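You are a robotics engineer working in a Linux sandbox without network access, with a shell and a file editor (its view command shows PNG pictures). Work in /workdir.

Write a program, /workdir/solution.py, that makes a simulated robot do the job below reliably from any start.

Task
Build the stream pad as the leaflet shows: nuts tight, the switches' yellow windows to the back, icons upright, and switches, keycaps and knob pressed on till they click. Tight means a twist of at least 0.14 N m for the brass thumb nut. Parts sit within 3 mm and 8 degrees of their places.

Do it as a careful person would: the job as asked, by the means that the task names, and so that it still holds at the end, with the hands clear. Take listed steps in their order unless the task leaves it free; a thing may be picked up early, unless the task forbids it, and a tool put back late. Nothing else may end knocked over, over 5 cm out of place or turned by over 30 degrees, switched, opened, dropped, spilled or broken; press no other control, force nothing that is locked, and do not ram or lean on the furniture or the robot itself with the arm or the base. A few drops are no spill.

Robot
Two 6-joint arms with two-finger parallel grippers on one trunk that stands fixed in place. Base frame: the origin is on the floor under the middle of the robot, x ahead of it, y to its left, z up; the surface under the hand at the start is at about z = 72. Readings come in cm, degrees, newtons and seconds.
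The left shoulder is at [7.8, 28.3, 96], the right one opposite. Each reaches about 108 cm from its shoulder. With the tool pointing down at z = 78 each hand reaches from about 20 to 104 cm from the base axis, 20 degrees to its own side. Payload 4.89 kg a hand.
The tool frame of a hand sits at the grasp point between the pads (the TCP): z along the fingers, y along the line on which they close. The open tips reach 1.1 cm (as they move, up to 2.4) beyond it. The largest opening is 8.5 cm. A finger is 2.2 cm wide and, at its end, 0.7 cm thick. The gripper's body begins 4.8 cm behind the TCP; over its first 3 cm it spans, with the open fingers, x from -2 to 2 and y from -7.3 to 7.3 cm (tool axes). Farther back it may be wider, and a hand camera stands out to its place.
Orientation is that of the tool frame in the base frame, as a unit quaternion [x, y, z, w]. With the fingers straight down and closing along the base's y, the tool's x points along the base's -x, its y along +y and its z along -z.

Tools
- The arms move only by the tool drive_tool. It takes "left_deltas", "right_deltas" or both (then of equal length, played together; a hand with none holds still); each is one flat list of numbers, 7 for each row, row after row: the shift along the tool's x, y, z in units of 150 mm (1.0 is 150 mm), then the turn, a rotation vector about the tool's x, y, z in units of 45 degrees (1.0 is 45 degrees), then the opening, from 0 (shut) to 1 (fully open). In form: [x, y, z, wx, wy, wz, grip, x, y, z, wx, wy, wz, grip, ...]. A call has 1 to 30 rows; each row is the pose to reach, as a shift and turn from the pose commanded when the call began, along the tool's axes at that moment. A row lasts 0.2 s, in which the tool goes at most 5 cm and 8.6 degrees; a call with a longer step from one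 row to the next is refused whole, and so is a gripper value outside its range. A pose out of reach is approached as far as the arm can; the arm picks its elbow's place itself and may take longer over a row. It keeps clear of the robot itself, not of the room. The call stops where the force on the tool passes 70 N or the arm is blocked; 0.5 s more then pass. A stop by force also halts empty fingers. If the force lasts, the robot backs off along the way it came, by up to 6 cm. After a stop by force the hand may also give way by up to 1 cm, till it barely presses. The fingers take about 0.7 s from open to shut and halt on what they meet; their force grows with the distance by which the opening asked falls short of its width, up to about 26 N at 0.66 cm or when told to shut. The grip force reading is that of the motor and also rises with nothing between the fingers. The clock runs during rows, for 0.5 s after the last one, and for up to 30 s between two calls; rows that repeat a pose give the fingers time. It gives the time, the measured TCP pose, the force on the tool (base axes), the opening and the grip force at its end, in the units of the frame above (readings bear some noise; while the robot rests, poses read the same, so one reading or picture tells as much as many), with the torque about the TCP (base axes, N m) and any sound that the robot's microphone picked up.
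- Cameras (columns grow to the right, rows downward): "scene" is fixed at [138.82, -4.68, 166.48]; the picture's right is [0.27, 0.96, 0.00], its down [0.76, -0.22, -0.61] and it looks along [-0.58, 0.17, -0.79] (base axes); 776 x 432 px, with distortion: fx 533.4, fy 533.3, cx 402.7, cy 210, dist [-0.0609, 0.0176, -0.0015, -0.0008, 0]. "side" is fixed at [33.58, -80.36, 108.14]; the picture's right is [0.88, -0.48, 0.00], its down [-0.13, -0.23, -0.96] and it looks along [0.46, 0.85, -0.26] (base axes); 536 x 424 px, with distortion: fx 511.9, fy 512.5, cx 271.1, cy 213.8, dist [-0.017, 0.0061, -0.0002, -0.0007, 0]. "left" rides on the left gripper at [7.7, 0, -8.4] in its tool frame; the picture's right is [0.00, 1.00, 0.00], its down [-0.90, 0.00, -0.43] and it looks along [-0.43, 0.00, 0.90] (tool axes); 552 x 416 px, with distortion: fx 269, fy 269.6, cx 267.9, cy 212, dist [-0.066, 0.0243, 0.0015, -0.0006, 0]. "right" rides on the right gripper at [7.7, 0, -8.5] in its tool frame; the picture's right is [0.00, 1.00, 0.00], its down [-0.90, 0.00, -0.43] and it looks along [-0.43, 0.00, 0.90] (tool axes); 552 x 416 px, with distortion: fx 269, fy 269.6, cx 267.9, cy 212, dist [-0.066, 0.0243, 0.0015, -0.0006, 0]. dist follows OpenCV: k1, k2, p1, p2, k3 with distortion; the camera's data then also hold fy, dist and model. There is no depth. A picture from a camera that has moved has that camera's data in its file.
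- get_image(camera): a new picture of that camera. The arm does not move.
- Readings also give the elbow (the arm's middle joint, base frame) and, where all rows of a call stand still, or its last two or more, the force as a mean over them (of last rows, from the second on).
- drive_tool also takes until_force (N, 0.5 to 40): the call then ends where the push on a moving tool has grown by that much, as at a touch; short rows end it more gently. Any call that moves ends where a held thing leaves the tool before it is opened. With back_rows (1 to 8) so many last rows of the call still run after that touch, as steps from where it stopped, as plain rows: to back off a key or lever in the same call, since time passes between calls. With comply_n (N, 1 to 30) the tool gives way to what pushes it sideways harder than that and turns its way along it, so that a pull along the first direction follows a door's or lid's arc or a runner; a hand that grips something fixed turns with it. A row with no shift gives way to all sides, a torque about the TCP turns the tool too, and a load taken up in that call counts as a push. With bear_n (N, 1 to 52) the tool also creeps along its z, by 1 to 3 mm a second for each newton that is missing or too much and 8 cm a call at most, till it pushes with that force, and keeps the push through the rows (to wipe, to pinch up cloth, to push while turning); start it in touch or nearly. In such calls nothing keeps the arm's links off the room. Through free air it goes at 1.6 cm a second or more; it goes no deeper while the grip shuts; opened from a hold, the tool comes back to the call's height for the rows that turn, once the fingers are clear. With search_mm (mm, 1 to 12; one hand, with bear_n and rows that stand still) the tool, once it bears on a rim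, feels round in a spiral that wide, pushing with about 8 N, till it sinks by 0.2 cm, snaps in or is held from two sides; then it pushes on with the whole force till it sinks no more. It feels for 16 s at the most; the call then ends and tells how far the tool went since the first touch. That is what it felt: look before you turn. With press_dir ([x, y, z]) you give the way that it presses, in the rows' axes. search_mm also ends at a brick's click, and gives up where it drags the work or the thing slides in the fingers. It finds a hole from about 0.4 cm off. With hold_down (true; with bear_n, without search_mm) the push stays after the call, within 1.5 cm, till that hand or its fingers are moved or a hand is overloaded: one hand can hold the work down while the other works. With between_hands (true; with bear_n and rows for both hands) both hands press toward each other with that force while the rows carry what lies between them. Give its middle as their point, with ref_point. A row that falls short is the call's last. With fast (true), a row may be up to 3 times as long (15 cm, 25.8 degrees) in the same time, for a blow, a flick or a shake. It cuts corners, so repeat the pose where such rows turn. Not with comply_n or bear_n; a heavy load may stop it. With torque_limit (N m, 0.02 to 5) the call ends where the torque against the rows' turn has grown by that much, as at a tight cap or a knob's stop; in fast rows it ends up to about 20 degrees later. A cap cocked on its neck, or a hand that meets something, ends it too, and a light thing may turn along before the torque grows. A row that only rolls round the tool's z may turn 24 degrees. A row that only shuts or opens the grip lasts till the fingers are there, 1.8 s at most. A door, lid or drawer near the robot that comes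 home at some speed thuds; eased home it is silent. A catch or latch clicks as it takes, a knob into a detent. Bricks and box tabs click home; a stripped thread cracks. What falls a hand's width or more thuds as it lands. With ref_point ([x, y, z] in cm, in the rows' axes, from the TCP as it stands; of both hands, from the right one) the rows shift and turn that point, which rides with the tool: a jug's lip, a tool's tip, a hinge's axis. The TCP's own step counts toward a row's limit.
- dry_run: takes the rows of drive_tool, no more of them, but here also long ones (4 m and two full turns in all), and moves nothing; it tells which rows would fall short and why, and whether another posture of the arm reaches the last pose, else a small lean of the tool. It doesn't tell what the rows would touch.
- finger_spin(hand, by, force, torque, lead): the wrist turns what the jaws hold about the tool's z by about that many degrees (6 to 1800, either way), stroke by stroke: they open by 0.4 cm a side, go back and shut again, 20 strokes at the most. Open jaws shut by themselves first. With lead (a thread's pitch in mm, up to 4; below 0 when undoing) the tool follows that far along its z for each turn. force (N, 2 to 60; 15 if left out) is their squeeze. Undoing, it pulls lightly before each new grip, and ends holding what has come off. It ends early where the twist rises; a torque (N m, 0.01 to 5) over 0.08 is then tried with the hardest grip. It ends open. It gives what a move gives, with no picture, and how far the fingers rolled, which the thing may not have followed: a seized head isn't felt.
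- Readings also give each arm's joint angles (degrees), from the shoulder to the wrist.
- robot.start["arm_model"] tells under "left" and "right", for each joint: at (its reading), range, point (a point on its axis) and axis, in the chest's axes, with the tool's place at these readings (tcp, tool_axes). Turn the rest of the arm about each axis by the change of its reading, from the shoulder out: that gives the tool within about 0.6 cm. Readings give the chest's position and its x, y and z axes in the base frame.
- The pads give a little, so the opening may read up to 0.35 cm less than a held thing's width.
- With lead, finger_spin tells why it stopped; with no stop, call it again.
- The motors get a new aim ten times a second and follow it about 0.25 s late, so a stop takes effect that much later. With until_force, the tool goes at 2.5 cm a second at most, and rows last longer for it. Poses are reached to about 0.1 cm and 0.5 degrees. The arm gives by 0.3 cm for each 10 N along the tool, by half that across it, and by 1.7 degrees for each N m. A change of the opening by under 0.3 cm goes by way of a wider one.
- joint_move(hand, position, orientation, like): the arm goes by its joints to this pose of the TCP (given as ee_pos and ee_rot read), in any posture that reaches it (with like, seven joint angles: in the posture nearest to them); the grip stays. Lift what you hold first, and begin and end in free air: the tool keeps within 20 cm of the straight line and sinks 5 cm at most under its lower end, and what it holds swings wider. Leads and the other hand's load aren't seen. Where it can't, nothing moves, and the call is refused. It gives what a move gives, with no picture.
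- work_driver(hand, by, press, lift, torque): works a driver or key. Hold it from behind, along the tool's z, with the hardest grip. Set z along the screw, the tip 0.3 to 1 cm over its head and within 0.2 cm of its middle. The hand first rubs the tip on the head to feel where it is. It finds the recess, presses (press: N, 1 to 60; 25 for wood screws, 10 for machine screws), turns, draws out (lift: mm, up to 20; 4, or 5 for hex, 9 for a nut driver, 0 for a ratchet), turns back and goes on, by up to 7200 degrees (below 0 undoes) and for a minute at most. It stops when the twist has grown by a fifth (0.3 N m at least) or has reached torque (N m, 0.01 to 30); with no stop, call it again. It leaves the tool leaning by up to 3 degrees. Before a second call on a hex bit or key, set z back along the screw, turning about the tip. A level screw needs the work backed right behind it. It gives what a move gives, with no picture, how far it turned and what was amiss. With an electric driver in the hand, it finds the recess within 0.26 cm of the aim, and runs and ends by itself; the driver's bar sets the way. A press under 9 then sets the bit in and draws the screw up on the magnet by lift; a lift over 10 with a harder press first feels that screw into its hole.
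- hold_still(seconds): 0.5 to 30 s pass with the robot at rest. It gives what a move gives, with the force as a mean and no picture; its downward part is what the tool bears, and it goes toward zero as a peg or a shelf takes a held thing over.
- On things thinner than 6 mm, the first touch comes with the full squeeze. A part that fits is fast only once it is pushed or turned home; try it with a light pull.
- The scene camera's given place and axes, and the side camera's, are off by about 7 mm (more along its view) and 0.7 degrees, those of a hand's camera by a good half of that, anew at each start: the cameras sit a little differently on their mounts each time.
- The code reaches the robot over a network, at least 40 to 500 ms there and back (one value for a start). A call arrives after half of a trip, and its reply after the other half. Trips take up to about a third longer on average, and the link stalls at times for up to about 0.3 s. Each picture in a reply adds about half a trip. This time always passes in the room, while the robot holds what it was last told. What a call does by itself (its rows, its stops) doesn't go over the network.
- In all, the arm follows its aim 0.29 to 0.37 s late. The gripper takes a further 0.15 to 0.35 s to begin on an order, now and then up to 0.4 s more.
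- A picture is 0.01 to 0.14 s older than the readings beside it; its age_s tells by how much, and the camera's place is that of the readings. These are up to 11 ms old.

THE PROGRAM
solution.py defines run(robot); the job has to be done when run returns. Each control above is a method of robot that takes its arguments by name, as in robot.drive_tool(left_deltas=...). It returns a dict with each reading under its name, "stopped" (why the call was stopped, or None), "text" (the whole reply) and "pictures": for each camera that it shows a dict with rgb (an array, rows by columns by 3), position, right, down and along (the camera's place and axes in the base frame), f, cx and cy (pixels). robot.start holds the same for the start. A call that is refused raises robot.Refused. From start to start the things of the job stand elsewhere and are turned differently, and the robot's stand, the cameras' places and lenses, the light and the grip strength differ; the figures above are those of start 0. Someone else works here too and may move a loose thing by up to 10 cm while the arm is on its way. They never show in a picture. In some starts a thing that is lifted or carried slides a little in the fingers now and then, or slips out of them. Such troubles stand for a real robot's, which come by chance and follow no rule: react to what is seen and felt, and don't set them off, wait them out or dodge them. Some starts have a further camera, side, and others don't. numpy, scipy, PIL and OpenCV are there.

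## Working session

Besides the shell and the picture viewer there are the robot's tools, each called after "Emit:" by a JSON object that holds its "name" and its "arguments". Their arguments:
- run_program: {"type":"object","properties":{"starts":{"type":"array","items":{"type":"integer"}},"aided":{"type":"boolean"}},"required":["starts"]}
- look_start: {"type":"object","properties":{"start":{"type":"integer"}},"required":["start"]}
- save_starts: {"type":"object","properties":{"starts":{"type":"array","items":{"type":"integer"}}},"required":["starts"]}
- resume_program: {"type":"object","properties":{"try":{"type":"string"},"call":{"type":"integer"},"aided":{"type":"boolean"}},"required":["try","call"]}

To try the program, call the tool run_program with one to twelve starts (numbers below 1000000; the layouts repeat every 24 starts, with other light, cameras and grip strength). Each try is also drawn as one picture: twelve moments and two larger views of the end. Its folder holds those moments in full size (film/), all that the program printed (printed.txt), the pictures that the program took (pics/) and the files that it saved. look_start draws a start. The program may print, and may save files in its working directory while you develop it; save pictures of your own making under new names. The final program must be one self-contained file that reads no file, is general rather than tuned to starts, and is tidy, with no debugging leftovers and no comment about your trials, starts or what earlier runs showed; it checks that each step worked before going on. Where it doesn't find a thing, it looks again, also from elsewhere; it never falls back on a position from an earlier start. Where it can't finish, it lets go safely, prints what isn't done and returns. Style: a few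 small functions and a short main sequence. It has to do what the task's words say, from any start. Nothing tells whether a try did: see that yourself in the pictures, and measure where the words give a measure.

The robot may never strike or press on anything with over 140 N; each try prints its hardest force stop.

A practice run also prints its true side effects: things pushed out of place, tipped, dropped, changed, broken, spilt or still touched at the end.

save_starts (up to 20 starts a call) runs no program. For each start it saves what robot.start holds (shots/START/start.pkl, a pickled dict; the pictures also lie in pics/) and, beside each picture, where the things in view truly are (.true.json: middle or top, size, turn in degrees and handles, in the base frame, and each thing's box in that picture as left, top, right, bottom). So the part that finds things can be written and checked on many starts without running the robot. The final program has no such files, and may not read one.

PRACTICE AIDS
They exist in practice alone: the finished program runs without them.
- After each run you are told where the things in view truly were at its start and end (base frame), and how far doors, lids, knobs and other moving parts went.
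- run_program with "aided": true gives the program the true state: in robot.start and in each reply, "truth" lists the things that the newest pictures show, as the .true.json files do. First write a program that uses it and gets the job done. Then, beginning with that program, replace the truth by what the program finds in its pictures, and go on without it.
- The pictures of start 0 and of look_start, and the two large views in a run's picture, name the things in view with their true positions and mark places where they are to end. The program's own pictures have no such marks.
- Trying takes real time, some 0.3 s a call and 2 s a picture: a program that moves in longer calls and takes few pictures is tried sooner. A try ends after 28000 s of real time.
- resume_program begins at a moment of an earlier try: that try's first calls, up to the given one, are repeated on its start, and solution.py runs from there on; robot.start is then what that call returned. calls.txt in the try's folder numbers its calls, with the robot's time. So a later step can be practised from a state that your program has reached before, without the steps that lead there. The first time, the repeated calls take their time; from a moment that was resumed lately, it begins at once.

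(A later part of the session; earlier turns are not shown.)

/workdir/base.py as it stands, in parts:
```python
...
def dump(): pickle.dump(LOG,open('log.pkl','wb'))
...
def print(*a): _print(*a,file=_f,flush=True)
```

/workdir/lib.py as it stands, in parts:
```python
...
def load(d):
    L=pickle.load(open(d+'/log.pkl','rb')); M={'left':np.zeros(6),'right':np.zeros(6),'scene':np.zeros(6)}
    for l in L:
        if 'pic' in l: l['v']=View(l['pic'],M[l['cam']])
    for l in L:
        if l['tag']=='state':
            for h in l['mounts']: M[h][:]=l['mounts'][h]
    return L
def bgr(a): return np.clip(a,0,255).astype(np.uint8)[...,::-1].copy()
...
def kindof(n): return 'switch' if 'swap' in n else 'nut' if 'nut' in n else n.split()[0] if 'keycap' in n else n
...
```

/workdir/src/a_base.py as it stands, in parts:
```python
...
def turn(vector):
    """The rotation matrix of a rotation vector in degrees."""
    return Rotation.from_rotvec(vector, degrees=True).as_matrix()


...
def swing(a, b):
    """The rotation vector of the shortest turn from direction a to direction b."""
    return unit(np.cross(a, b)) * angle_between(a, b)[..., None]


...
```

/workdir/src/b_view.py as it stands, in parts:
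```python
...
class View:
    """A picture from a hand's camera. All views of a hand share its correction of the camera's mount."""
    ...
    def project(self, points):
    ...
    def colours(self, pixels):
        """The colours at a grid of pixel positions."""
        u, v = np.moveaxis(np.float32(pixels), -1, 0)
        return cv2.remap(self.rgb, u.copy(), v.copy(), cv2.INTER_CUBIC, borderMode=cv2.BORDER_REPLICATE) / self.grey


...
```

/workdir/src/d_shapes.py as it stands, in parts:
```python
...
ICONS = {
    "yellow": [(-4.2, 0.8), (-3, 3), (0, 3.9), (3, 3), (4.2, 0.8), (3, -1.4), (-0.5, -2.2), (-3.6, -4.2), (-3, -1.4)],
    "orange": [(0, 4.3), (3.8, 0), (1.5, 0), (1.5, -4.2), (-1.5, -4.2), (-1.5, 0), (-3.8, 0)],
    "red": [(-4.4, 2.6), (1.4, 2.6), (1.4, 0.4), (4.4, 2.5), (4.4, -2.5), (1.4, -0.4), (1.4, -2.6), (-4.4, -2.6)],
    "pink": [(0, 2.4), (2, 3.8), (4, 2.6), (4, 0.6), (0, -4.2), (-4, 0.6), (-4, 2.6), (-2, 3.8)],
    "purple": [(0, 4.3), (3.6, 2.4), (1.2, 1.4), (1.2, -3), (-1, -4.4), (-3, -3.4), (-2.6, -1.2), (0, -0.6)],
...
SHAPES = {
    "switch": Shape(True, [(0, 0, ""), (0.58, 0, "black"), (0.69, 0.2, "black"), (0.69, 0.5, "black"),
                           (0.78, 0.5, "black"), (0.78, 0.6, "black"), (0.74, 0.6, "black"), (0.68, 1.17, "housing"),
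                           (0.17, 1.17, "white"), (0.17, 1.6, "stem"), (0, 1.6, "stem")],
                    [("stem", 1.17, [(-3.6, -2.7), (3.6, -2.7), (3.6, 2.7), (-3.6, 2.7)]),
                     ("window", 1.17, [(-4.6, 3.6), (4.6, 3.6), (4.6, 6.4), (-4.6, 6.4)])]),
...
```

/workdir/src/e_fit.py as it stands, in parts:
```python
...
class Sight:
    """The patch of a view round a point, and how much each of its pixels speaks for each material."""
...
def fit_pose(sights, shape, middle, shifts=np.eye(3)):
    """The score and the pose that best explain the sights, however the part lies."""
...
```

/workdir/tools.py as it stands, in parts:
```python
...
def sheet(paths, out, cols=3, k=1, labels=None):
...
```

```bash
cd /workdir && cat src/g_detect.py src/h_bench.py dbg.py mk.sh last.sh lib.py tools.py e4.py t9.py
```

```text
# ---------------------------------------------------------------- finding the loose parts

def disc(image, radius):
    """The image's mean over a disc of so many pixels round each pixel."""
    kernel = np.float32(np.hypot(*np.meshgrid(ticks(radius, 1), ticks(radius, 1))) <= radius)
    return cv2.filter2D(np.float32(image), -1, kernel / kernel.sum())


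def blobs(view, level, step=0.16):
    """Yields the places of the part-sized spots that stand out in a view from above."""
    middle = np.r_[view.pose[0][:2], level]
    image = np.float32(plan_view([view], middle, (view.pose[0][2] - level) * np.array([1.0, 0.8]), step))
    ground = cv2.medianBlur(np.uint8(np.clip(image * 100, 0, 255)), 37) / np.float32(100)
    apart = np.min([np.linalg.norm(tones(image) - tones(ground * shade), axis=-1) for shade in (0.72, 0.86, 1.0)], 0)
    apart = np.clip(apart - 1.2, 0, 1)
    strength = cv2.GaussianBlur(1.25 * disc(apart, 1.0 / step) - disc(apart, 2.0 / step), (0, 0), 2)
    for pixel in np.argwhere((strength == cv2.dilate(strength, np.ones((13, 13)))) & (strength > 0.2)):
        place = middle + np.r_[(pixel - (np.array(strength.shape) - 1) / 2) * step, 0]
        if (abs(view.project(place) - (view.centre[0], CLEAR_ROWS / 2 + 8)) < (250, CLEAR_ROWS / 2 - 8)).all():
            yield place


def likely_kinds(sight):
    """The kinds of part whose main colours fill the middle of a sight."""
    middle = sight.radius[::3, ::3] < 1.1
    colours, ground = sight.colours[::3, ::3][middle], sight.ground[::3, ::3][middle]
    share = {name: np.mean(likeness(colours, shades(name, sight.view)) > np.maximum(ground, 0.3)) for name in MATERIALS}
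    share.update(nut=share["brass"], knob=share["black"], switch=share["black"] + 3 * share["stem"] + 3 * share["window"])
    return [kind for kind in SHAPES if share[kind] > 0.17]


# ---------------------------------------------------------------- the workbench

# Where things belong on the work board, and its fittings as (x, y, half length, half width, height).
BERTHS = {CASE: (-4.5, 0), HOLDER: (5.5, -30), TRAY: (-4, -52), CIRCUIT: (-9, 28), FOAM: (0, 28), PLATE: (9, 28)}
FITTINGS = [(0, 22.85, 13, 0.45, 1.0), (0, 33.15, 13, 0.45, 1.0), (29, 43, 11.3, 22.5, 33)]
TRAVEL_HEIGHT = 10


def gripper_spheres(opening):
    """The hand as spheres (x, y, z, radius) in the tool's frame."""
    tip = tip_reach(opening)
    fingers = [(x, side * (opening / 2 + y), tip - back, 0)
               for back, thickness in ((0, 0.7), (0.7, 0.8), (1.5, 1.0), (2.5, 1.5), (4.5, 2.8))
               for x in (-1.1, -0.55, 0, 0.55, 1.1) for y in (0, thickness) for side in (-1, 1)]
    body = [(0, y, -6.8, 2.4) for y in (-5.2, -2, 2, 5.2)]
    return np.array(fingers + body + [(*LENS_PLACE, 2.4), (0, 0, -12, 4.8), (0, 0, -18, 5), (0, 0, -25, 7)])


def clearance(boxes, spheres, place, axes):
    """The least gap between the posed spheres and the boxes, each (x, y, yaw, half x, half y, rounding, top)."""
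    centres = place + spheres[:, :3] @ axes.T
    x, y, yaw, half_x, half_y, rounding, top = boxes.T[:, :, None]
    local = (centres[:, 0] - x + 1j * (centres[:, 1] - y)) * np.exp(-1j * np.radians(yaw))
    dx, dy, above = abs(local.real) - half_x, abs(local.imag) - half_y, centres[:, 2] - top
    beside = np.hypot(np.maximum(dx, 0), np.maximum(dy, 0)) + np.minimum(np.maximum(dx, dy), 0) - rounding
    gaps = np.hypot(np.maximum(beside, 0), np.maximum(above, 0)) + np.minimum(np.maximum(beside, above), 0)
    return (gaps - spheres[:, 3]).min()


def box_on(pose, x, y, half_x, half_y, height):
    return (*(pose[0] + pose[1] @ (x, y, 0))[:2], heading(pose[1]), half_x, half_y, 0, pose[0][2] + height)


class Part:
    def __init__(self, kind, place, axes, score=0.0):
        self.kind, self.shape, self.place, self.axes, self.score = kind, SHAPES[kind], place, axes, score

    @property
    def tilt(self):
        return angle_between(self.axes[:, 2], Z)


class Bench:
    """The two hands and all that they know of the things on the table."""

    def __init__(self, robot):
        self.left, self.right = self.hands = Hand(robot, "left"), Hand(robot, "right")
        self.poses, self.loose, self.mounted, self.busy = {}, [], [], None

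    @property
    def level(self):
        """The height of the work board's top."""
        return self.poses[BOARD][0][2] if self.poses else 72.9

    def berth(self, slab):
        place, axes = self.poses[BOARD]
        return place + axes @ (*BERTHS[slab], slab.rise), axes

    def fixtures(self):
        rows = [(0, 0, 0, 999, 999, 0, self.level - BOARD.thickness)]
        rows += [box_on(pose, 0, 0, *slab.half, 0) for slab, pose in self.poses.items()]
        return np.array(rows + [box_on(self.poses[BOARD], *fitting) for fitting in FITTINGS if self.poses])

    def boxes(self, without=None):
        rows = [(*part.place[:2], 0, 0, 0, 1.15, part.place[2] + 0.85) for part in self.loose if part is not without]
        if CASE in self.poses:
            rows += [box_on(self.poses[CASE], *stud, 0.25, 0.25, 2.05) for stud in STUDS]
            rows += [box_on(self.poses[CASE], *box) for box in self.mounted]
        return np.r_[self.fixtures(), np.reshape(rows, (-1, 7))]

    def floor(self, place):
        """The height of what lies under a point."""
        return max(box[6] for box in self.fixtures() if clearance(box[None], np.zeros((1, 4)), place * (1, 1, 0), DOWN) < 0)

    def park(self, hand):
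        if hand.aim[0][2] < self.level + TRAVEL_HEIGHT:
            hand.move(np.r_[hand.aim[0][:2], self.level + TRAVEL_HEIGHT], brisk=True)
        hand.move(np.r_[56, hand.base[1] * 1.2, self.level + 25], DOWN, brisk=True)

    def go(self, hand, place, axes, load=()):
        """Take a hand to a pose, over whatever is in the way. The other hand makes room first."""
        if self.busy is not hand:
            self.park(self.left if hand is self.right else self.right)
            self.busy = hand
        spheres, boxes = np.r_[gripper_spheres(hand.opening), np.reshape(load, (-1, 4))], self.boxes()
        if min(clearance(boxes, spheres, *pose) for pose in hand.line(place, axes, 1.5)) < 1.2:
            height = self.level + TRAVEL_HEIGHT
            if hand.aim[0][2] < height - 0.5:
                hand.move(np.r_[hand.aim[0][:2], height], brisk=True)
            hand.move(np.r_[place[:2], max(place[2], height)], axes, brisk=True)
        if np.linalg.norm(hand.aim[0] - place) > 0.01 or not np.allclose(hand.aim[1], axes):
            hand.move(place, axes, brisk=True)

    def within_reach(self, hand, place, axes):
        raised = np.r_[place[:2], max(place[2], self.level + TRAVEL_HEIGHT)]
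        return hand.reaches(place, axes) and hand.reaches(raised, axes)

    def viewpoint(self, hand, target, yaw, pitch=0, distance=16.5):
        """A free pose that shows the target, turned by about yaw from the arm's heading; it leans out if it must."""
        outward = unit((target - hand.base) * (1, 1, 0))
        spheres, boxes = gripper_spheres(FULL_OPENING), self.boxes()
        for lean, more in itertools.product((0, 12, 24, 36, 48), (0, 2.5, 5)):
            turned = np.degrees(np.arctan2(outward[1], outward[0])) + np.clip(yaw * (1 + lean / 30), -140, 140)
            pose = aim_camera(target, turn(lean * np.cross(outward, Z)) @ tool_axes(turned, pitch), distance + more)
            if self.within_reach(hand, *pose) and clearance(boxes, spheres, *pose) > 1.3:
                return pose
        return None

    def views(self, hand, target, angles, distance=16.5):
        """Pictures of a point from each (yaw, pitch) that the hand can take up."""
        hand.opening, views = FULL_OPENING, []
        for yaw, pitch in angles:
            pose = self.viewpoint(hand, target, yaw, pitch, distance)
            if pose:
                self.go(hand, *pose)
                views.append(hand.look())
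        if not views:
            raise Trouble("no view of that place")
        return views

    def nearer_hand(self, place):
        return min(self.hands, key=lambda hand: np.linalg.norm(place - hand.base) - 4 * (hand is self.busy))

    def scan(self):
        """Pictures from above, in a row along the table."""
        views = []
        for hand, side, stops in ((self.right, -1, (-7, -21, -35, -49)), (self.left, 1, (0, 14, 28, 42, 56))):
            hand.opening = FULL_OPENING
            for y in stops:
                self.go(hand, *aim_camera(np.array([80, y, self.level]), tool_axes(90 * side, -LENS_TILT), 26))
                views.append(hand.look())
        return views

    def calibrate(self, hand, slab):
        angles = [(-135, 10), (-80, -35), (-25, 8), (25, -30), (80, 10), (135, -25)]
        for _ in range(2):
            miss, pose = fit_mount(self.views(hand, self.poses[slab][0], angles, 20), slab, self.poses[slab])
            if miss < 0.4:
                self.poses[slab] = pose
                return
            hand.mount[:] = 0
        raise Trouble(f"the {hand.name} camera's views don't agree")

    def set_up(self):
        """Find the board and the things on it, and make both cameras exact."""
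        views = self.scan()
        self.poses[BOARD] = spot(views, BOARD, np.array([80, 5, self.level]), (30, 58), 0.3)[1]
        self.poses.update({slab: self.berth(slab) for slab in BERTHS})
        self.calibrate(self.left, PLATE)
        self.calibrate(self.right, HOLDER)
        level = np.mean([self.poses[slab][0][2] - slab.rise for slab in (PLATE, HOLDER)])
        self.poses[BOARD] = refine(views, BOARD, (np.r_[self.poses[BOARD][0][:2], level], self.poses[BOARD][1]))[1]
        self.poses.update({slab: self.berth(slab) for slab in BERTHS})
        self.take_stock(views)

    def take_stock(self, views):
        """List the loose parts that the views show, the surest first."""
        seen = []
        for view in views:
            for place in blobs(view, self.level + 0.4):
                height = self.floor(place) + 0.7
                if height < self.level + 1.8:
                    middle = place + (place - view.pose[0]) * (height - place[2]) / (place[2] - view.pose[0][2])
                    sight = Sight(view, middle)
                    for kind in likely_kinds(sight):
                        score, *pose = fit_pose([sight], SHAPES[kind], middle, (X, Y))
                        seen.append(Part(kind, *pose, score))
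        self.loose = []
        for part in sorted(seen, key=lambda part: -part.score):
            if part.score > 0.8 and all(np.linalg.norm((part.place - other.place)[:2]) > 1.6 for other in self.loose):
                self.loose.append(part)


# ==== development harness
import pickle as _pickle, time as _time, traceback as _tb
np.set_printoptions(suppress=True,precision=2,linewidth=220)
_F=open('log.txt','w'); _LOG=[]; _T0=_time.time()
def log(*a): print(*a,file=_F,flush=True)
def keep(tag,**k): _LOG.append(dict(tag=tag,**k))
class Spy:
    def __init__(s,robot):
        s._r=robot; s.start=robot.start; s.Refused=robot.Refused; s.last=robot.start; s.n=0; s.truth=robot.start.get('truth'); s.w={}
        if 'arm_model' not in s.start or 'left_ee_pos' not in s.start:
            s.start={**robot.hold_still(seconds=.5),'arm_model':robot.start.get('arm_model') or _ARM}
    def __getattr__(s,name):
        def call(**k):
            r=getattr(s._r,name)(**k); s.n+=1
            if name=='get_image':
                s.truth=r.get('truth')
                keep('pic',n=s.n,cam=k['camera'],pic=r['pictures'][k['camera']],truth=s.truth,r={a:b for a,b in s.last.items() if a not in('pictures','truth','text')}); log(s.n,'pic',k['camera'])
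            elif name!='dry_run':
                s.last=r
                h=k.get('hand') or ('left' if 'left_deltas' in k else 'right')
                extra=[l[:130] for l in r['text'].split('\n') if not l.startswith(('t:','left_','right_','chest')) and 'joints allow' not in l and 'changed by as much' not in l]
                opts={a:b for a,b in k.items() if not a.endswith('deltas') and a not in('fast','hand')}
                F=np.array(r[h+'_contact_force']); w=r[h+'_grip_width']
                mark='!' if extra or opts or r['stopped'] or np.linalg.norm(F)>3 or abs(w-s.w.get(h,w))>.05 else ' '
                s.w[h]=w
                log(s.n,mark,h[0],'t%.0f'%r['t'],opts or '',np.array(r[h+'_ee_pos']),'F',F,'w',w,'STOP' if r['stopped'] else '',*extra)
            return r
        return call
def truth(robot,name,near,cam='scene'):
    if cam: robot.get_image(camera=cam); _LOG.pop()
    ts=robot.truth['things'] if isinstance(robot.truth,dict) else robot.truth
    t=min((t for t in ts if name in t['name']),key=lambda t:np.linalg.norm(np.array(t['centre'][:2])-near[:2]))
    log('! TRUTH',name,t['centre'],t['yaw'],t['tilt'],t['foot_top_z'])
    return t
_run=run
def run(robot):
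    try: _run(Spy(robot))
    except Exception:
        log('! '+_tb.format_exc()); print(_tb.format_exc()[-600:])
    finally:
        log('! wall %.0f cpu %.0f'%(_time.time()-_T0,_time.process_time())); _pickle.dump(_LOG,open('log.pkl','wb'))
#!/bin/bash
# usage: mk.sh experiment.py  -> solution.py with the development harness
cd /workdir
python3 -c "
import pickle;print('_ARM=',pickle.load(open('shots/0/start.pkl','rb'))['arm_model'])" > tmp/arm.py
cat src/*.py $1 tmp/arm.py dbg.py > solution.py; python3 -m py_compile solution.py; date
#!/bin/bash
cd /workdir; date; d=${1:-$(ls -d runs/* | tail -1)}; echo $d; grep -a '!' $d/log.txt | cut -c1-${2:-170}
import glob,pickle,sys,time
exec(''.join(open(f).read() for f in sorted(glob.glob('/workdir/src/*.py'))))
from tools import sheet
np.set_printoptions(suppress=True,precision=2,linewidth=200)
def load(d):
    L=pickle.load(open(d+'/log.pkl','rb')); M={'left':np.zeros(6),'right':np.zeros(6),'scene':np.zeros(6)}
    for l in L:
        if 'pic' in l: l['v']=View(l['pic'],M[l['cam']])
    for l in L:
        if l['tag']=='state':
            for h in l['mounts']: M[h][:]=l['mounts'][h]
    return L
def bgr(a): return np.clip(a,0,255).astype(np.uint8)[...,::-1].copy()
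MAN={3:dict(blue=(338,80),pink=(628,199),purple=(449,288),knob=(490,258)),4:dict(blue=(570,131),pink=(395,196),purple=(449,354),knob=(438,203)),5:dict(purple=(540,113),pink=(541,157),blue=(737,129),knob=(600,340)),13:dict(purple=(359,152),blue=(247,264),pink=(544,310),knob=(461,278)),15:dict(pink=(475,57),purple=(232,307),blue=(552,265),knob=(391,91)),20:dict(blue=(305,218),pink=(490,194),purple=(565,292),knob=(571,117))}
def things(L):
    T={}
    for l in L:
        t=l.get('truth') or []
        for x in (t['things'] if isinstance(t,dict) else t): T[(x['name'],*np.round(x['centre'][:2]))]=x
    return list(T.values())
def kindof(n): return 'switch' if 'swap' in n else 'nut' if 'nut' in n else n.split()[0] if 'keycap' in n else n
PAL=dict(black=(0,0,0),white=(255,255,255),housing=(170,170,170),steel=(200,200,255),window=(255,220,0),stem=(255,0,0),brass=(200,150,0),red=(255,0,0),orange=(255,128,0),yellow=(255,255,0),green=(0,255,0),blue=(0,80,255),purple=(160,0,255),pink=(255,150,180))
def draw(s,shape,p,R,k=1):
    a=np.clip(s.colours*120,0,255).astype(np.uint8); b=(a*.5+40).astype(np.uint8)
    t=unit((s.eye-p)@R); vis=(shape.normals@t>0)&shape.seen[np.argmax(DIRECTIONS@t)]
    q=(shape.points@R.T+p-s.eye)@s.axes; uv=((q[:,:2]*s.range/q[:,2:]+s.HALF)/s.PIXEL+.5).astype(int).clip(0,len(a)-1)
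    for (u,v),m in zip(uv[vis],shape.material[vis]): b[v,u]=PAL[shape.materials[m]]
    e=s.evidence(shape).max(0); c=np.repeat(np.clip(e*127+128,0,255)[...,None],3,2)
    return bgr(np.concatenate([x[25:-25,25:-25] for x in (a,b,c)],1))
def tiltyaw(R): return angle_between(R[:,2],Z), wrap(heading(turn(-swing(Z,R[:,2]))@R)-90)
import cv2, numpy as np, sys
def up(path, out, box=None, k=3):
    im=cv2.imread(path)
    if box: im=im[box[1]:box[3],box[0]:box[2]]
    cv2.imwrite(out, cv2.resize(im,None,fx=k,fy=k,interpolation=cv2.INTER_CUBIC))
def sheet(paths, out, cols=3, k=1, labels=None):
    ims=[cv2.imread(p) if isinstance(p,str) else p for p in paths]
    ims=[cv2.resize(i,None,fx=k,fy=k,interpolation=cv2.INTER_CUBIC if k>1 else cv2.INTER_AREA) for i in ims]
    h=max(i.shape[0] for i in ims); w=max(i.shape[1] for i in ims)
    rows=(len(ims)+cols-1)//cols
    S=np.zeros((rows*h,cols*w,3),np.uint8)
    for n,i in enumerate(ims):
        y,x=n//cols*h,n%cols*w
        S[y:y+i.shape[0],x:x+i.shape[1]]=i
        if labels: cv2.putText(S,str(labels[n]),(x+3,y+14),cv2.FONT_HERSHEY_SIMPLEX,0.5,(0,0,0),3); cv2.putText(S,str(labels[n]),(x+3,y+14),cv2.FONT_HERSHEY_SIMPLEX,0.5,(0,255,255),1)
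    cv2.imwrite(out,S)
def run(robot):
    b=Bench(robot); T={}
    robot.get_image(camera='scene'); _LOG[-1]['tag']='scene'
    b.set_up()
    for i,l in enumerate(_LOG):
        for t in l['truth']['things'] if isinstance(l['truth'],dict) else l['truth']: T[(t['name'],*np.round(t['centre'][:2]))]=t
        if i: l['tag']='survey' if i<10 else 'cal'
    keep('state',poses={n:b.poses[globals()[n]] for n in 'BOARD CASE HOLDER TRAY CIRCUIT FOAM PLATE'.split()},mounts={h.name:h.mount.copy() for h in b.hands})
    log('!',b.poses[BOARD][0],heading(b.poses[BOARD][1]),b.left.mount,b.right.mount,len(b.loose))
    P=[(np.array(t['centre']),t) for k,t in T.items() if 'plate' not in k[0] and 'board' not in k[0]]
    P+=[(p.place,dict(name=p.kind,centre=list(p.place),tilt=-1,yaw=0)) for p in b.loose if p.kind in('blue','pink','purple','knob') and min(np.linalg.norm(p.place-q[0]) for q in P)>1.7]
    for n,(c,t) in enumerate(sorted(P,key=lambda a:a[0][1])):
        try:
            V=b.views(b.nearer_hand(c),c,[(-50,0),(50,0)][::(-1)**n])
            for l in _LOG[-len(V):]: l.update(tag='close',part=t)
            if len(V)<2: log('! one view',c)
        except Trouble as e: log('!',e,c)
from lib import *
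ims=[];lab=[];E={}
for d in sys.argv[1:]:
    L=load(d); C=[l for l in L if l['tag']=='close']; done=set(); s=d[-2:]
    for l in C:
        t=l['part']; key=tuple(t['centre'])
        if key in done: continue
        done.add(key); V=[m['v'] for m in C if tuple(m['part']['centre'])==key]; k=kindof(t['name']); c=np.array(t['centre'])
        S=[Sight(v,c) for v in V]; sc,p,R=fit_pose(S,SHAPES[k],c+np.random.normal(size=3)*.15); ti,ya=tiltyaw(R)
        tt=max(t['tilt'],0); known=t['tilt']>=0
        bad=abs(ti-tt)>10 or (known and k!='nut' and tt<50 and abs(wrap(ya-t['yaw']))>6)
        E.setdefault(k if k in('switch','nut','knob') else 'cap',[]).append([sc,*((p-c)*known),abs(ti-tt)])
        if bad:
            print(s,k,len(V),'sc %.2f'%sc,p-c,'tilt %.0f/%d yaw %.0f/%d'%(ti,t['tilt'],ya,t['yaw']))
            ims.append(np.concatenate([draw(x,SHAPES[k],p,R) for x in S],0)); lab.append(f'{s} {k}')
for k,e in E.items(): e=np.array(e); print(k,len(e),'mean',e.mean(0),'sd',e.std(0),'min score %.2f'%e[:,0].min())
if ims: sheet(ims[:15],'tmp/a.png',5,1.1,lab)
```

```bash
cd /workdir && ./mk.sh e4.py
```

```text
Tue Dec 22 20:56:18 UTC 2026
```

Emit:
{"name": "run_program", "arguments": {"starts": [27,28,31,33,35,37,39,44], "aided": true}}

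```text
start 27: the program ran to its end; ended at 149 s after 116 calls; force stops 0; side effects: none; picture: runs/016_start27/film.png
truly, at the start (base frame, cm): pad circuit board middle [76.7, 24.5, 74.8], turned -90.0 degrees; plate foam middle [85.7, 24.5, 74.1], turned -90.0 degrees; switch plate middle [94.7, 24.5, 74.0], turned -90.0 degrees; brass thumb nut middle [64.4, -2.5, 72.7], turned -149.0 degrees; brass thumb nut middle [94.0, -14.8, 73.6], turned -38.0 degrees; hot swap switch middle [84.9, -43.7, 72.8], turned -99.0 degrees; hot swap switch middle [66.4, -12.3, 72.7], turned 42.0 degrees; hot swap switch middle [89.4, -8.7, 73.7], turned 51.0 degrees; hot swap switch middle [72.8, -25.5, 73.7], turned 124.0 degrees; hot swap switch middle [70.3, -3.7, 73.7], turned 17.0 degrees; hot swap switch middle [100.7, -17.8, 73.7], turned -58.0 degrees; hot swap switch middle [75.4, -29.0, 73.7], turned -23.0 degrees; red icon keycap middle [68.5, -22.7, 72.9], turned 112.0 degrees; orange icon keycap middle [86.3, -16.3, 73.4], turned -45.0 degrees; yellow icon keycap middle [100.8, -35.4, 73.4], turned -22.0 degrees; green icon keycap middle [76.1, -38.8, 73.4], turned 60.0 degrees
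truly, at the end (base frame, cm): pad circuit board middle [76.7, 24.5, 74.8], turned -90.0 degrees; plate foam middle [85.7, 24.5, 74.1], turned -90.0 degrees; switch plate middle [94.7, 24.5, 74.0], turned -90.0 degrees; brass thumb nut middle [64.4, -2.5, 72.7], turned -149.0 degrees; brass thumb nut middle [94.0, -14.8, 73.6], turned -38.0 degrees; hot swap switch middle [84.9, -43.7, 72.8], turned -99.0 degrees; hot swap switch middle [66.4, -12.3, 72.7], turned 42.0 degrees; hot swap switch middle [89.4, -8.7, 73.7], turned 51.0 degrees; hot swap switch middle [72.8, -25.5, 73.7], turned 124.0 degrees; hot swap switch middle [70.3, -3.7, 73.7], turned 17.0 degrees; hot swap switch middle [100.7, -17.8, 73.7], turned -58.0 degrees; hot swap switch middle [75.4, -29.0, 73.7], turned -23.0 degrees; red icon keycap middle [68.5, -22.7, 72.9], turned 112.0 degrees; orange icon keycap middle [86.3, -16.3, 73.4], turned -45.0 degrees; yellow icon keycap middle [100.8, -35.4, 73.4], turned -22.0 degrees; green icon keycap middle [76.1, -38.8, 73.4], turned 60.0 degrees

start 28: the program ran to its end; ended at 134 s after 116 calls; force stops 0; side effects: none; picture: runs/016_start28/film.png
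truly, at the start (base frame, cm): pad circuit board middle [66.7, 34.5, 74.8], turned -90.0 degrees; plate foam middle [75.7, 34.5, 74.1], turned -90.0 degrees; switch plate middle [84.7, 34.5, 74.0], turned -90.0 degrees; brass thumb nut middle [97.2, 14.5, 72.7], turned 1.0 degrees; brass thumb nut middle [58.3, 14.3, 73.0], turned 56.0 degrees; hot swap switch middle [86.3, 16.2, 73.7], turned 169.0 degrees; hot swap switch middle [60.7, -14.7, 73.7], turned -97.0 degrees; hot swap switch middle [76.5, -30.1, 73.8], turned 69.0 degrees; hot swap switch middle [93.2, -20.7, 72.8], turned 10.0 degrees; hot swap switch middle [87.1, -10.6, 73.7], turned 121.0 degrees; hot swap switch middle [73.0, -25.8, 73.7], turned -70.0 degrees; hot swap switch middle [66.4, -10.8, 73.7], turned -128.0 degrees; red icon keycap middle [91.1, 1.2, 73.4], turned -93.0 degrees; orange icon keycap middle [67.7, -26.0, 73.4], turned 95.0 degrees; yellow icon keycap middle [58.5, -0.2, 72.9], turned -126.0 degrees; green icon keycap middle [91.6, -36.3, 72.5], turned 139.0 degrees
truly, at the end (base frame, cm): pad circuit board middle [66.7, 34.5, 74.8], turned -90.0 degrees; plate foam middle [75.7, 34.5, 74.1], turned -90.0 degrees; switch plate middle [84.7, 34.5, 74.0], turned -90.0 degrees; brass thumb nut middle [97.2, 14.5, 72.7], turned 1.0 degrees; brass thumb nut middle [58.3, 14.3, 73.0], turned 56.0 degrees; hot swap switch middle [86.3, 16.2, 73.7], turned 169.0 degrees; hot swap switch middle [60.7, -14.7, 73.7], turned -97.0 degrees; hot swap switch middle [76.5, -30.0, 73.8], turned 69.0 degrees; hot swap switch middle [93.2, -20.7, 72.8], turned 10.0 degrees; hot swap switch middle [87.1, -10.6, 73.7], turned 121.0 degrees; hot swap switch middle [74.7, -16.3, 73.7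], turned -81.0 degrees; hot swap switch middle [66.4, -10.8, 73.7], turned -128.0 degrees; red icon keycap middle [91.1, 1.2, 73.4], turned -93.0 degrees; orange icon keycap middle [67.7, -26.0, 73.4], turned 95.0 degrees; yellow icon keycap middle [58.5, -0.2, 72.9], turned -126.0 degrees; green icon keycap middle [91.6, -36.3, 72.5], turned 139.0 degrees

start 31: the program ran to its end; ended at 131 s after 112 calls; force stops 0; side effects: none; picture: runs/016_start31/film.png
truly, at the start (base frame, cm): pad circuit board middle [66.7, 24.5, 74.8], turned -90.0 degrees; plate foam middle [75.7, 24.5, 74.1], turned -90.0 degrees; switch plate middle [84.7, 24.5, 74.0], turned -90.0 degrees; brass thumb nut middle [78.0, -2.2, 73.6], turned 116.0 degrees; brass thumb nut middle [67.4, 12.3, 73.6], turned 135.0 degrees; hot swap switch middle [62.2, -16.7, 73.7], turned -87.0 degrees; hot swap switch middle [63.3, -21.0, 73.7], turned 119.0 degrees; hot swap switch middle [89.4, -9.7, 73.7], turned 107.0 degrees; hot swap switch middle [60.4, -25.1, 73.7], turned -43.0 degrees; hot swap switch middle [92.7, 1.3, 72.8], turned -176.0 degrees; hot swap switch middle [60.8, -35.6, 73.7], turned 98.0 degrees; hot swap switch middle [72.5, -24.9, 73.7], turned -76.0 degrees; red icon keycap middle [58.9, -0.4, 73.0], turned -167.0 degrees; orange icon keycap middle [67.7, -39.5, 73.4], turned -92.0 degrees; yellow icon keycap middle [63.0, 0.4, 73.4], turned 146.0 degrees; green icon keycap middle [88.3, -51.2, 72.5], turned -51.0 degrees
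truly, at the end (base frame, cm): pad circuit board middle [66.7, 24.5, 74.8], turned -90.0 degrees; plate foam middle [75.7, 24.5, 74.1], turned -90.0 degrees; switch plate middle [84.7, 24.5, 74.0], turned -90.0 degrees; brass thumb nut middle [78.0, -2.2, 73.6], turned 116.0 degrees; brass thumb nut middle [67.4, 12.3, 73.6], turned 135.0 degrees; hot swap switch middle [62.2, -16.7, 73.7], turned -87.0 degrees; hot swap switch middle [63.3, -21.0, 73.7], turned 119.0 degrees; hot swap switch middle [89.4, -9.7, 73.7], turned 107.0 degrees; hot swap switch middle [60.4, -25.1, 73.7], turned -43.0 degrees; hot swap switch middle [92.7, 1.3, 72.8], turned -176.0 degrees; hot swap switch middle [60.8, -35.6, 73.7], turned 98.0 degrees; hot swap switch middle [72.5, -24.9, 73.7], turned -76.0 degrees; red icon keycap middle [58.9, -0.4, 73.0], turned -167.0 degrees; orange icon keycap middle [67.7, -39.5, 73.4], turned -92.0 degrees; yellow icon keycap middle [63.0, 0.4, 73.4], turned 146.0 degrees; green icon keycap middle [88.3, -51.2, 72.5], turned -51.0 degrees

start 33: the program ran to its end; ended at 168 s after 116 calls; force stops 0; side effects: none; picture: runs/016_start33/film.png
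truly, at the start (base frame, cm): pad circuit board middle [71.7, 29.5, 74.8], turned -90.0 degrees; plate foam middle [80.7, 29.5, 74.1], turned -90.0 degrees; switch plate middle [89.7, 29.5, 74.0], turned -90.0 degrees; brass thumb nut middle [85.3, -6.7, 73.6], turned 140.0 degrees; brass thumb nut middle [69.0, 9.6, 73.6], turned 69.0 degrees; hot swap switch middle [89.2, 11.5, 73.7], turned 19.0 degrees; hot swap switch middle [65.7, -19.5, 73.7], turned 164.0 degrees; hot swap switch middle [74.7, -37.9, 72.8], turned 18.0 degrees; hot swap switch middle [70.9, -20.4, 73.7], turned 177.0 degrees; hot swap switch middle [94.5, -21.6, 73.7], turned -178.0 degrees; hot swap switch middle [61.2, -9.9, 72.8], turned -118.0 degrees; hot swap switch middle [88.2, -12.3, 73.7], turned -80.0 degrees; red icon keycap middle [97.5, -0.7, 73.0], turned 171.0 degrees; orange icon keycap middle [63.9, -18.2, 72.9], turned 99.0 degrees; yellow icon keycap middle [78.4, -14.5, 73.4], turned 180.0 degrees; green icon keycap middle [65.7, 1.6, 73.4], turned -84.0 degrees
truly, at the end (base frame, cm): pad circuit board middle [71.7, 29.5, 74.8], turned -90.0 degrees; plate foam middle [80.7, 29.5, 74.1], turned -90.0 degrees; switch plate middle [89.7, 29.5, 74.0], turned -90.0 degrees; brass thumb nut middle [85.3, -6.7, 73.6], turned 140.0 degrees; brass thumb nut middle [69.0, 9.6, 73.6], turned 69.0 degrees; hot swap switch middle [89.2, 11.5, 73.7], turned 19.0 degrees; hot swap switch middle [65.7, -19.5, 73.7], turned 164.0 degrees; hot swap switch middle [74.7, -37.9, 72.8], turned 18.0 degrees; hot swap switch middle [70.9, -20.4, 73.7], turned 177.0 degrees; hot swap switch middle [94.5, -21.6, 73.7], turned -178.0 degrees; hot swap switch middle [61.2, -9.9, 72.8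], turned -118.0 degrees; hot swap switch middle [88.2, -12.3, 73.7], turned -80.0 degrees; red icon keycap middle [97.5, -0.7, 73.0], turned 171.0 degrees; orange icon keycap middle [63.9, -18.2, 72.9], turned 99.0 degrees; yellow icon keycap middle [78.4, -14.5, 73.4], turned 180.0 degrees; green icon keycap middle [65.7, 1.6, 73.4], turned -84.0 degrees

start 35: the program ran to its end; ended at 136 s after 116 calls; force stops 0; side effects: none; picture: runs/016_start35/film.png
truly, at the start (base frame, cm): pad circuit board middle [71.7, 34.5, 74.8], turned -90.0 degrees; plate foam middle [80.7, 34.5, 74.1], turned -90.0 degrees; switch plate middle [89.7, 34.5, 74.0], turned -90.0 degrees; brass thumb nut middle [86.8, 16.3, 73.6], turned -155.0 degrees; brass thumb nut middle [91.0, 20.8, 73.6], turned 59.0 degrees; hot swap switch middle [93.9, -18.7, 73.7], turned -166.0 degrees; hot swap switch middle [70.6, -29.0, 73.7], turned -116.0 degrees; hot swap switch middle [81.2, -19.3, 73.7], turned -169.0 degrees; hot swap switch middle [77.0, -8.8, 73.7], turned -158.0 degrees; hot swap switch middle [66.5, -29.3, 73.7], turned 86.0 degrees; hot swap switch middle [62.4, -18.5, 72.7], turned 159.0 degrees; hot swap switch middle [78.3, -4.9, 73.7], turned 130.0 degrees; red icon keycap middle [97.5, -0.4, 72.9], turned 101.0 degrees; orange icon keycap middle [67.1, -21.9, 73.4], turned 156.0 degrees; yellow icon keycap middle [93.2, 6.6, 73.4], turned 39.0 degrees; green icon keycap middle [59.1, 6.8, 72.5], turned 32.0 degrees
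truly, at the end (base frame, cm): pad circuit board middle [71.7, 34.5, 74.8], turned -90.0 degrees; plate foam middle [80.7, 34.5, 74.1], turned -90.0 degrees; switch plate middle [89.7, 34.5, 74.0], turned -90.0 degrees; brass thumb nut middle [86.8, 16.3, 73.6], turned -155.0 degrees; brass thumb nut middle [91.0, 20.8, 73.6], turned 59.0 degrees; hot swap switch middle [93.9, -18.7, 73.7], turned -166.0 degrees; hot swap switch middle [79.5, -29.2, 73.7], turned -111.0 degrees; hot swap switch middle [81.2, -19.3, 73.7], turned -169.0 degrees; hot swap switch middle [77.0, -8.8, 73.7], turned -158.0 degrees; hot swap switch middle [66.5, -29.3, 73.7], turned 86.0 degrees; hot swap switch middle [62.4, -18.5, 72.7], turned 159.0 degrees; hot swap switch middle [78.3, -4.9, 73.7], turned 130.0 degrees; red icon keycap middle [97.5, -0.4, 72.9], turned 101.0 degrees; orange icon keycap middle [67.1, -21.9, 73.4], turned 156.0 degrees; yellow icon keycap middle [93.2, 6.6, 73.4], turned 39.0 degrees; green icon keycap middle [59.1, 6.8, 72.5], turned 32.0 degrees

start 37: the program ran to its end; ended at 145 s after 116 calls; force stops 0; side effects: none; picture: runs/016_start37/film.png
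truly, at the start (base frame, cm): pad circuit board middle [71.7, 39.5, 74.8], turned -90.0 degrees; plate foam middle [80.7, 39.5, 74.1], turned -90.0 degrees; switch plate middle [89.7, 39.5, 74.0], turned -90.0 degrees; brass thumb nut middle [66.4, 21.5, 73.6], turned 6.0 degrees; brass thumb nut middle [103.2, 12.8, 72.7], turned -25.0 degrees; hot swap switch middle [65.2, -0.7, 73.7], turned -61.0 degrees; hot swap switch middle [61.8, -2.8, 72.8], turned 62.0 degrees; hot swap switch middle [69.5, -25.1, 73.7], turned 110.0 degrees; hot swap switch middle [83.2, -9.1, 73.7], turned 93.0 degrees; hot swap switch middle [61.0, 6.1, 72.8], turned 124.0 degrees; hot swap switch middle [97.6, -30.0, 72.7], turned 11.0 degrees; hot swap switch middle [65.6, 3.7, 73.7], turned -140.0 degrees; red icon keycap middle [85.4, 21.1, 73.4], turned 96.0 degrees; orange icon keycap middle [99.4, 1.8, 72.5], turned -172.0 degrees; yellow icon keycap middle [93.7, -20.7, 73.4], turned 134.0 degrees; green icon keycap middle [102.9, -30.7, 72.5], turned 4.0 degrees
truly, at the end (base frame, cm): pad circuit board middle [71.7, 39.5, 74.8], turned -90.0 degrees; plate foam middle [80.7, 39.5, 74.1], turned -90.0 degrees; switch plate middle [89.7, 39.5, 74.0], turned -90.0 degrees; brass thumb nut middle [66.4, 21.5, 73.6], turned 6.0 degrees; brass thumb nut middle [103.2, 12.8, 72.7], turned -25.0 degrees; hot swap switch middle [65.2, -0.7, 73.7], turned -61.0 degrees; hot swap switch middle [61.8, -2.8, 72.8], turned 62.0 degrees; hot swap switch middle [69.5, -25.1, 73.7], turned 110.0 degrees; hot swap switch middle [83.2, -9.1, 73.7], turned 93.0 degrees; hot swap switch middle [61.0, 6.1, 72.8], turned 124.0 degrees; hot swap switch middle [97.6, -30.0, 72.7], turned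 11.0 degrees; hot swap switch middle [65.6, 3.7, 73.7], turned -140.0 degrees; red icon keycap middle [85.4, 21.1, 73.4], turned 96.0 degrees; orange icon keycap middle [99.4, 1.8, 72.5], turned -172.0 degrees; yellow icon keycap middle [93.7, -20.7, 73.4], turned 134.0 degrees; green icon keycap middle [102.9, -30.7, 72.5], turned 4.0 degrees

start 39: the program ran to its end; ended at 133 s after 116 calls; force stops 0; side effects: none; picture: runs/016_start39/film.png
truly, at the start (base frame, cm): pad circuit board middle [76.7, 44.5, 74.8], turned -90.0 degrees; plate foam middle [85.7, 44.5, 74.1], turned -90.0 degrees; switch plate middle [94.7, 44.5, 74.0], turned -90.0 degrees; brass thumb nut middle [69.8, 25.9, 73.6], turned 5.0 degrees; brass thumb nut middle [71.0, 46.6, 73.6], turned 137.0 degrees; hot swap switch middle [92.3, 24.4, 73.7], turned 68.0 degrees; hot swap switch middle [71.1, 7.9, 73.7], turned 103.0 degrees; hot swap switch middle [75.8, 5.1, 73.7], turned -70.0 degrees; hot swap switch middle [98.8, -23.1, 72.8], turned 130.0 degrees; hot swap switch middle [89.5, -24.5, 72.8], turned 84.0 degrees; hot swap switch middle [92.3, -0.7, 73.7], turned 12.0 degrees; hot swap switch middle [85.1, -13.7, 73.7], turned -117.0 degrees; red icon keycap middle [65.4, 10.9, 72.5], turned -131.0 degrees; orange icon keycap middle [65.5, 16.1, 72.5], turned -55.0 degrees; yellow icon keycap middle [81.7, -16.9, 73.4], turned -96.0 degrees; green icon keycap middle [68.7, -0.1, 72.9], turned -100.0 degrees
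truly, at the end (base frame, cm): pad circuit board middle [76.7, 44.5, 74.8], turned -90.0 degrees; plate foam middle [85.7, 44.5, 74.1], turned -90.0 degrees; switch plate middle [94.7, 44.5, 74.0], turned -90.0 degrees; brass thumb nut middle [69.8, 25.9, 73.6], turned 5.0 degrees; brass thumb nut middle [71.0, 46.6, 73.6], turned 137.0 degrees; hot swap switch middle [92.3, 24.4, 73.7], turned 68.0 degrees; hot swap switch middle [71.1, 7.9, 73.7], turned 103.0 degrees; hot swap switch middle [75.8, 5.1, 73.7], turned -70.0 degrees; hot swap switch middle [98.8, -23.1, 72.8], turned 130.0 degrees; hot swap switch middle [89.5, -24.5, 72.8], turned 84.0 degrees; hot swap switch middle [86.9, -1.0, 73.7], turned -21.0 degrees; hot swap switch middle [85.1, -13.7, 73.7], turned -117.0 degrees; red icon keycap middle [65.4, 10.9, 72.5], turned -131.0 degrees; orange icon keycap middle [65.5, 16.1, 72.5], turned -55.0 degrees; yellow icon keycap middle [81.7, -16.9, 73.4], turned -96.0 degrees; green icon keycap middle [68.7, -0.1, 72.9], turned -100.0 degrees

start 44: the program ran to its end; ended at 131 s after 116 calls; force stops 0; side effects: none; picture: runs/016_start44/film.png
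truly, at the start (base frame, cm): pad circuit board middle [66.7, 34.5, 74.8], turned -90.0 degrees; plate foam middle [75.7, 34.5, 74.1], turned -90.0 degrees; switch plate middle [84.7, 34.5, 74.0], turned -90.0 degrees; brass thumb nut middle [56.5, 16.0, 72.7], turned -49.0 degrees; brass thumb nut middle [56.9, 26.5, 72.7], turned -121.0 degrees; hot swap switch middle [90.3, -34.5, 72.8], turned -22.0 degrees; hot swap switch middle [63.0, -24.5, 73.7], turned -9.0 degrees; hot swap switch middle [80.8, 3.4, 73.7], turned 35.0 degrees; hot swap switch middle [90.2, -8.1, 73.7], turned 159.0 degrees; hot swap switch middle [94.0, -12.4, 72.7], turned -34.0 degrees; hot swap switch middle [92.6, -19.5, 72.8], turned -178.0 degrees; hot swap switch middle [66.0, -17.1, 73.7], turned 130.0 degrees; red icon keycap middle [67.5, -28.4, 73.4], turned 94.0 degrees; orange icon keycap middle [81.6, -32.7, 72.8], turned 97.0 degrees; yellow icon keycap middle [62.2, 8.3, 73.4], turned -20.0 degrees; green icon keycap middle [89.6, 7.2, 73.4], turned 123.0 degrees
truly, at the end (base frame, cm): pad circuit board middle [66.7, 34.5, 74.8], turned -90.0 degrees; plate foam middle [75.7, 34.5, 74.1], turned -90.0 degrees; switch plate middle [84.7, 34.5, 74.0], turned -90.0 degrees; brass thumb nut middle [56.5, 16.0, 72.7], turned -49.0 degrees; brass thumb nut middle [56.9, 26.5, 72.7], turned -121.0 degrees; hot swap switch middle [92.7, -39.1, 72.8], turned -22.0 degrees; hot swap switch middle [63.0, -24.5, 73.7], turned -9.0 degrees; hot swap switch middle [80.8, 3.4, 73.7], turned 35.0 degrees; hot swap switch middle [90.2, -8.1, 73.7], turned 159.0 degrees; hot swap switch middle [94.0, -12.4, 72.7], turned -34.0 degrees; hot swap switch middle [92.6, -19.5, 72.8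], turned -178.0 degrees; hot swap switch middle [66.0, -17.1, 73.7], turned 130.0 degrees; red icon keycap middle [67.5, -28.4, 73.4], turned 94.0 degrees; orange icon keycap middle [81.6, -32.7, 72.8], turned 97.0 degrees; yellow icon keycap middle [62.2, 8.3, 73.4], turned -20.0 degrees; green icon keycap middle [89.6, 7.2, 73.4], turned 123.0 degrees
```

View /workdir/start0/pics/000_scene.png

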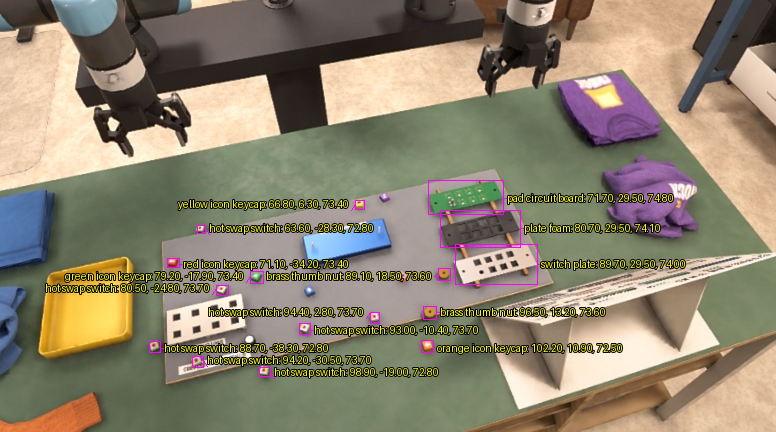

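```bash
cd /workdir && ls runs && for d in runs/016_*; do grep -a '!' $d/log.txt | grep -av ' t[0-9]' | cut -c1-200; done; cat > t13.py <<'E'
from lib import *
import os
# cache: per close part, its views
out=[]
for d in sorted(glob.glob('runs/01[56]_*')):
    L=load(d); C=[l for l in L if l['tag']=='close']; done=set(); s=d[-2:]
    for l in C:
        t=l['part']; key=tuple(t['centre'])
        if key in done: continue
        done.add(key); V=[m['v'] for m in C if tuple(m['part']['centre'])==key]
        out.append((s,t,[(m['pic'],m['v'].mount.copy()) for m in C if tuple(m['part']['centre'])==key]))
pickle.dump(out,open('tmp/close.pkl','wb'))
print(len(out))
import collections
print(collections.Counter(kindof(t['name']) for s,t,v in out))
print([ (s,kindof(t['name']),t['tilt']) for s,t,v in out if t['tilt']>3])
print(out[0][1])
E
python3 t13.py
```

```text
003_start0
004_start0
005_start0
006_start0
007_start0
008_start0
009_start0
010_start0
011_start0
012_start0
013_start0
013_start1
013_start2
013_start3
014_start13
014_start15
014_start20
014_start3
014_start4
014_start5
015_start27
015_start28
015_start29
015_start31
015_start33
015_start35
015_start37
015_start39
015_start40
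015_start43
015_start44
015_start46
016_start27
016_start28
016_start31
016_start33
016_start35
016_start37
016_start39
016_start44
! [85.62 -3.52 72.85] -0.19605454519936769 [ 0.28  0.58 -0.04 -0.48 -0.32  0.15] [ 0.2   0.06  0.21  0.42 -0.19  0.19] 16
! wall 278 cpu 9
! [75.87  6.37 72.85] -0.11838804442942817 [ 0.32  0.41 -0.58 -0.15 -0.14 -0.79] [ 0.13  0.34 -0.84 -0.06  0.31 -0.11] 15
! wall 270 cpu 10
! [75.69 -3.49 72.85] 0.14170888482069488 [-0.18 -0.04 -0.24  0.26  0.09  0.05] [-0.14 -0.01  0.72  0.06  0.03 -0.67] 16
! wall 284 cpu 9
! [80.75  1.44 72.85] 0.25292089626428954 [-0.05 -0.05 -0.73  0.06  0.11 -0.1 ] [-0.07 -0.02 -0.42 -0.07  0.46 -0.06] 16
! wall 290 cpu 10
! [80.71  6.5  72.88] 0.1545346297208381 [-0.12 -0.32  1.25  0.21 -0.37  0.18] [ 0.14 -0.25  0.41  0.06  0.03 -0.14] 12
! wall 289 cpu 9
! [80.63 11.54 72.87] -0.06672387471644059 [-0.47  0.4   0.73  0.2   0.07  0.14] [ 0.32 -0.05 -0.25 -0.16  0.01  1.07] 15
! wall 275 cpu 10
! [85.57 16.42 72.84] 0.11443786010504042 [ 0.45 -0.22 -0.29 -0.11  0.02 -0.21] [-0.05 -0.29 -0.31 -0.41 -0.05 -0.3 ] 14
! wall 289 cpu 10
! [75.55  6.51 72.86] 0.06851788095582657 [ 0.44  0.13 -0.22 -0.31 -0.18 -0.19] [-0.13 -0.22 -0.57  0.13  0.07  0.04] 16
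! wall 285 cpu 11
169
Counter({'switch': 70, 'nut': 20, 'blue': 10, 'yellow': 10, 'red': 10, 'green': 10, 'purple': 10, 'pink': 10, 'orange': 10, 'knob': 9})
[('29', 'switch', 101), ('29', 'orange', 29), ('43', 'nut', 90), ('27', 'red', 32), ('27', 'switch', 143), ('28', 'switch', 17), ('28', 'yellow', 23), ('28', 'nut', 90), ('31', 'red', 46), ('33', 'orange', 41), ('33', 'red', 43), ('35', 'switch', 101), ('35', 'red', 41), ('37', 'switch', 143), ('39', 'green', 34), ('44', 'orange', 99), ('44', 'switch', 101)]
{'name': 'blue', 'centre': [np.float64(91.6897053376078), np.float64(-47.466749405879135), np.float64(72.65000856143224)], 'tilt': -1, 'yaw': 0}
```

```bash
cd /workdir && cat >> lib.py <<'E'
def close():
    return [(s,t,[View(p,m) for p,m in V]) for s,t,V in pickle.load(open('/workdir/tmp/close.pkl','rb'))]
E
cat > t14.py <<'E'
from lib import *
C=close(); ims=[];lab=[]
g=np.arange(-100,101)*0.01
u,v=np.meshgrid(g,g)
for k in ICONS:
    for s,t,V in C:
        if kindof(t['name'])!=k or t['tilt']>3: continue
        c=np.array(t['centre']); S=[Sight(x,c) for x in V]; sc,p,R=fit_pose(S,SHAPES[k],c)
        if t['tilt']==0: R=turn((t['yaw']+90)*Z)
        else: R=turn(-swing(Z,R[:,2]))@R
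        P=p+np.stack([-v,-u,0*u+.475],-1)@R.T
        a=np.mean([x.colours(x.project(P)) for x in V],0)
        ims.append(bgr(cv2.resize(a*110,(120,120),interpolation=cv2.INTER_AREA))); lab.append(f'{s} {sc:.1f}')
    while len(ims)%10: ims.append(np.zeros((120,120,3),np.uint8)); lab.append('')
sheet(ims,'tmp/a.png',10,1,lab)
E
python3 t14.py
```

```text
(no output)
```

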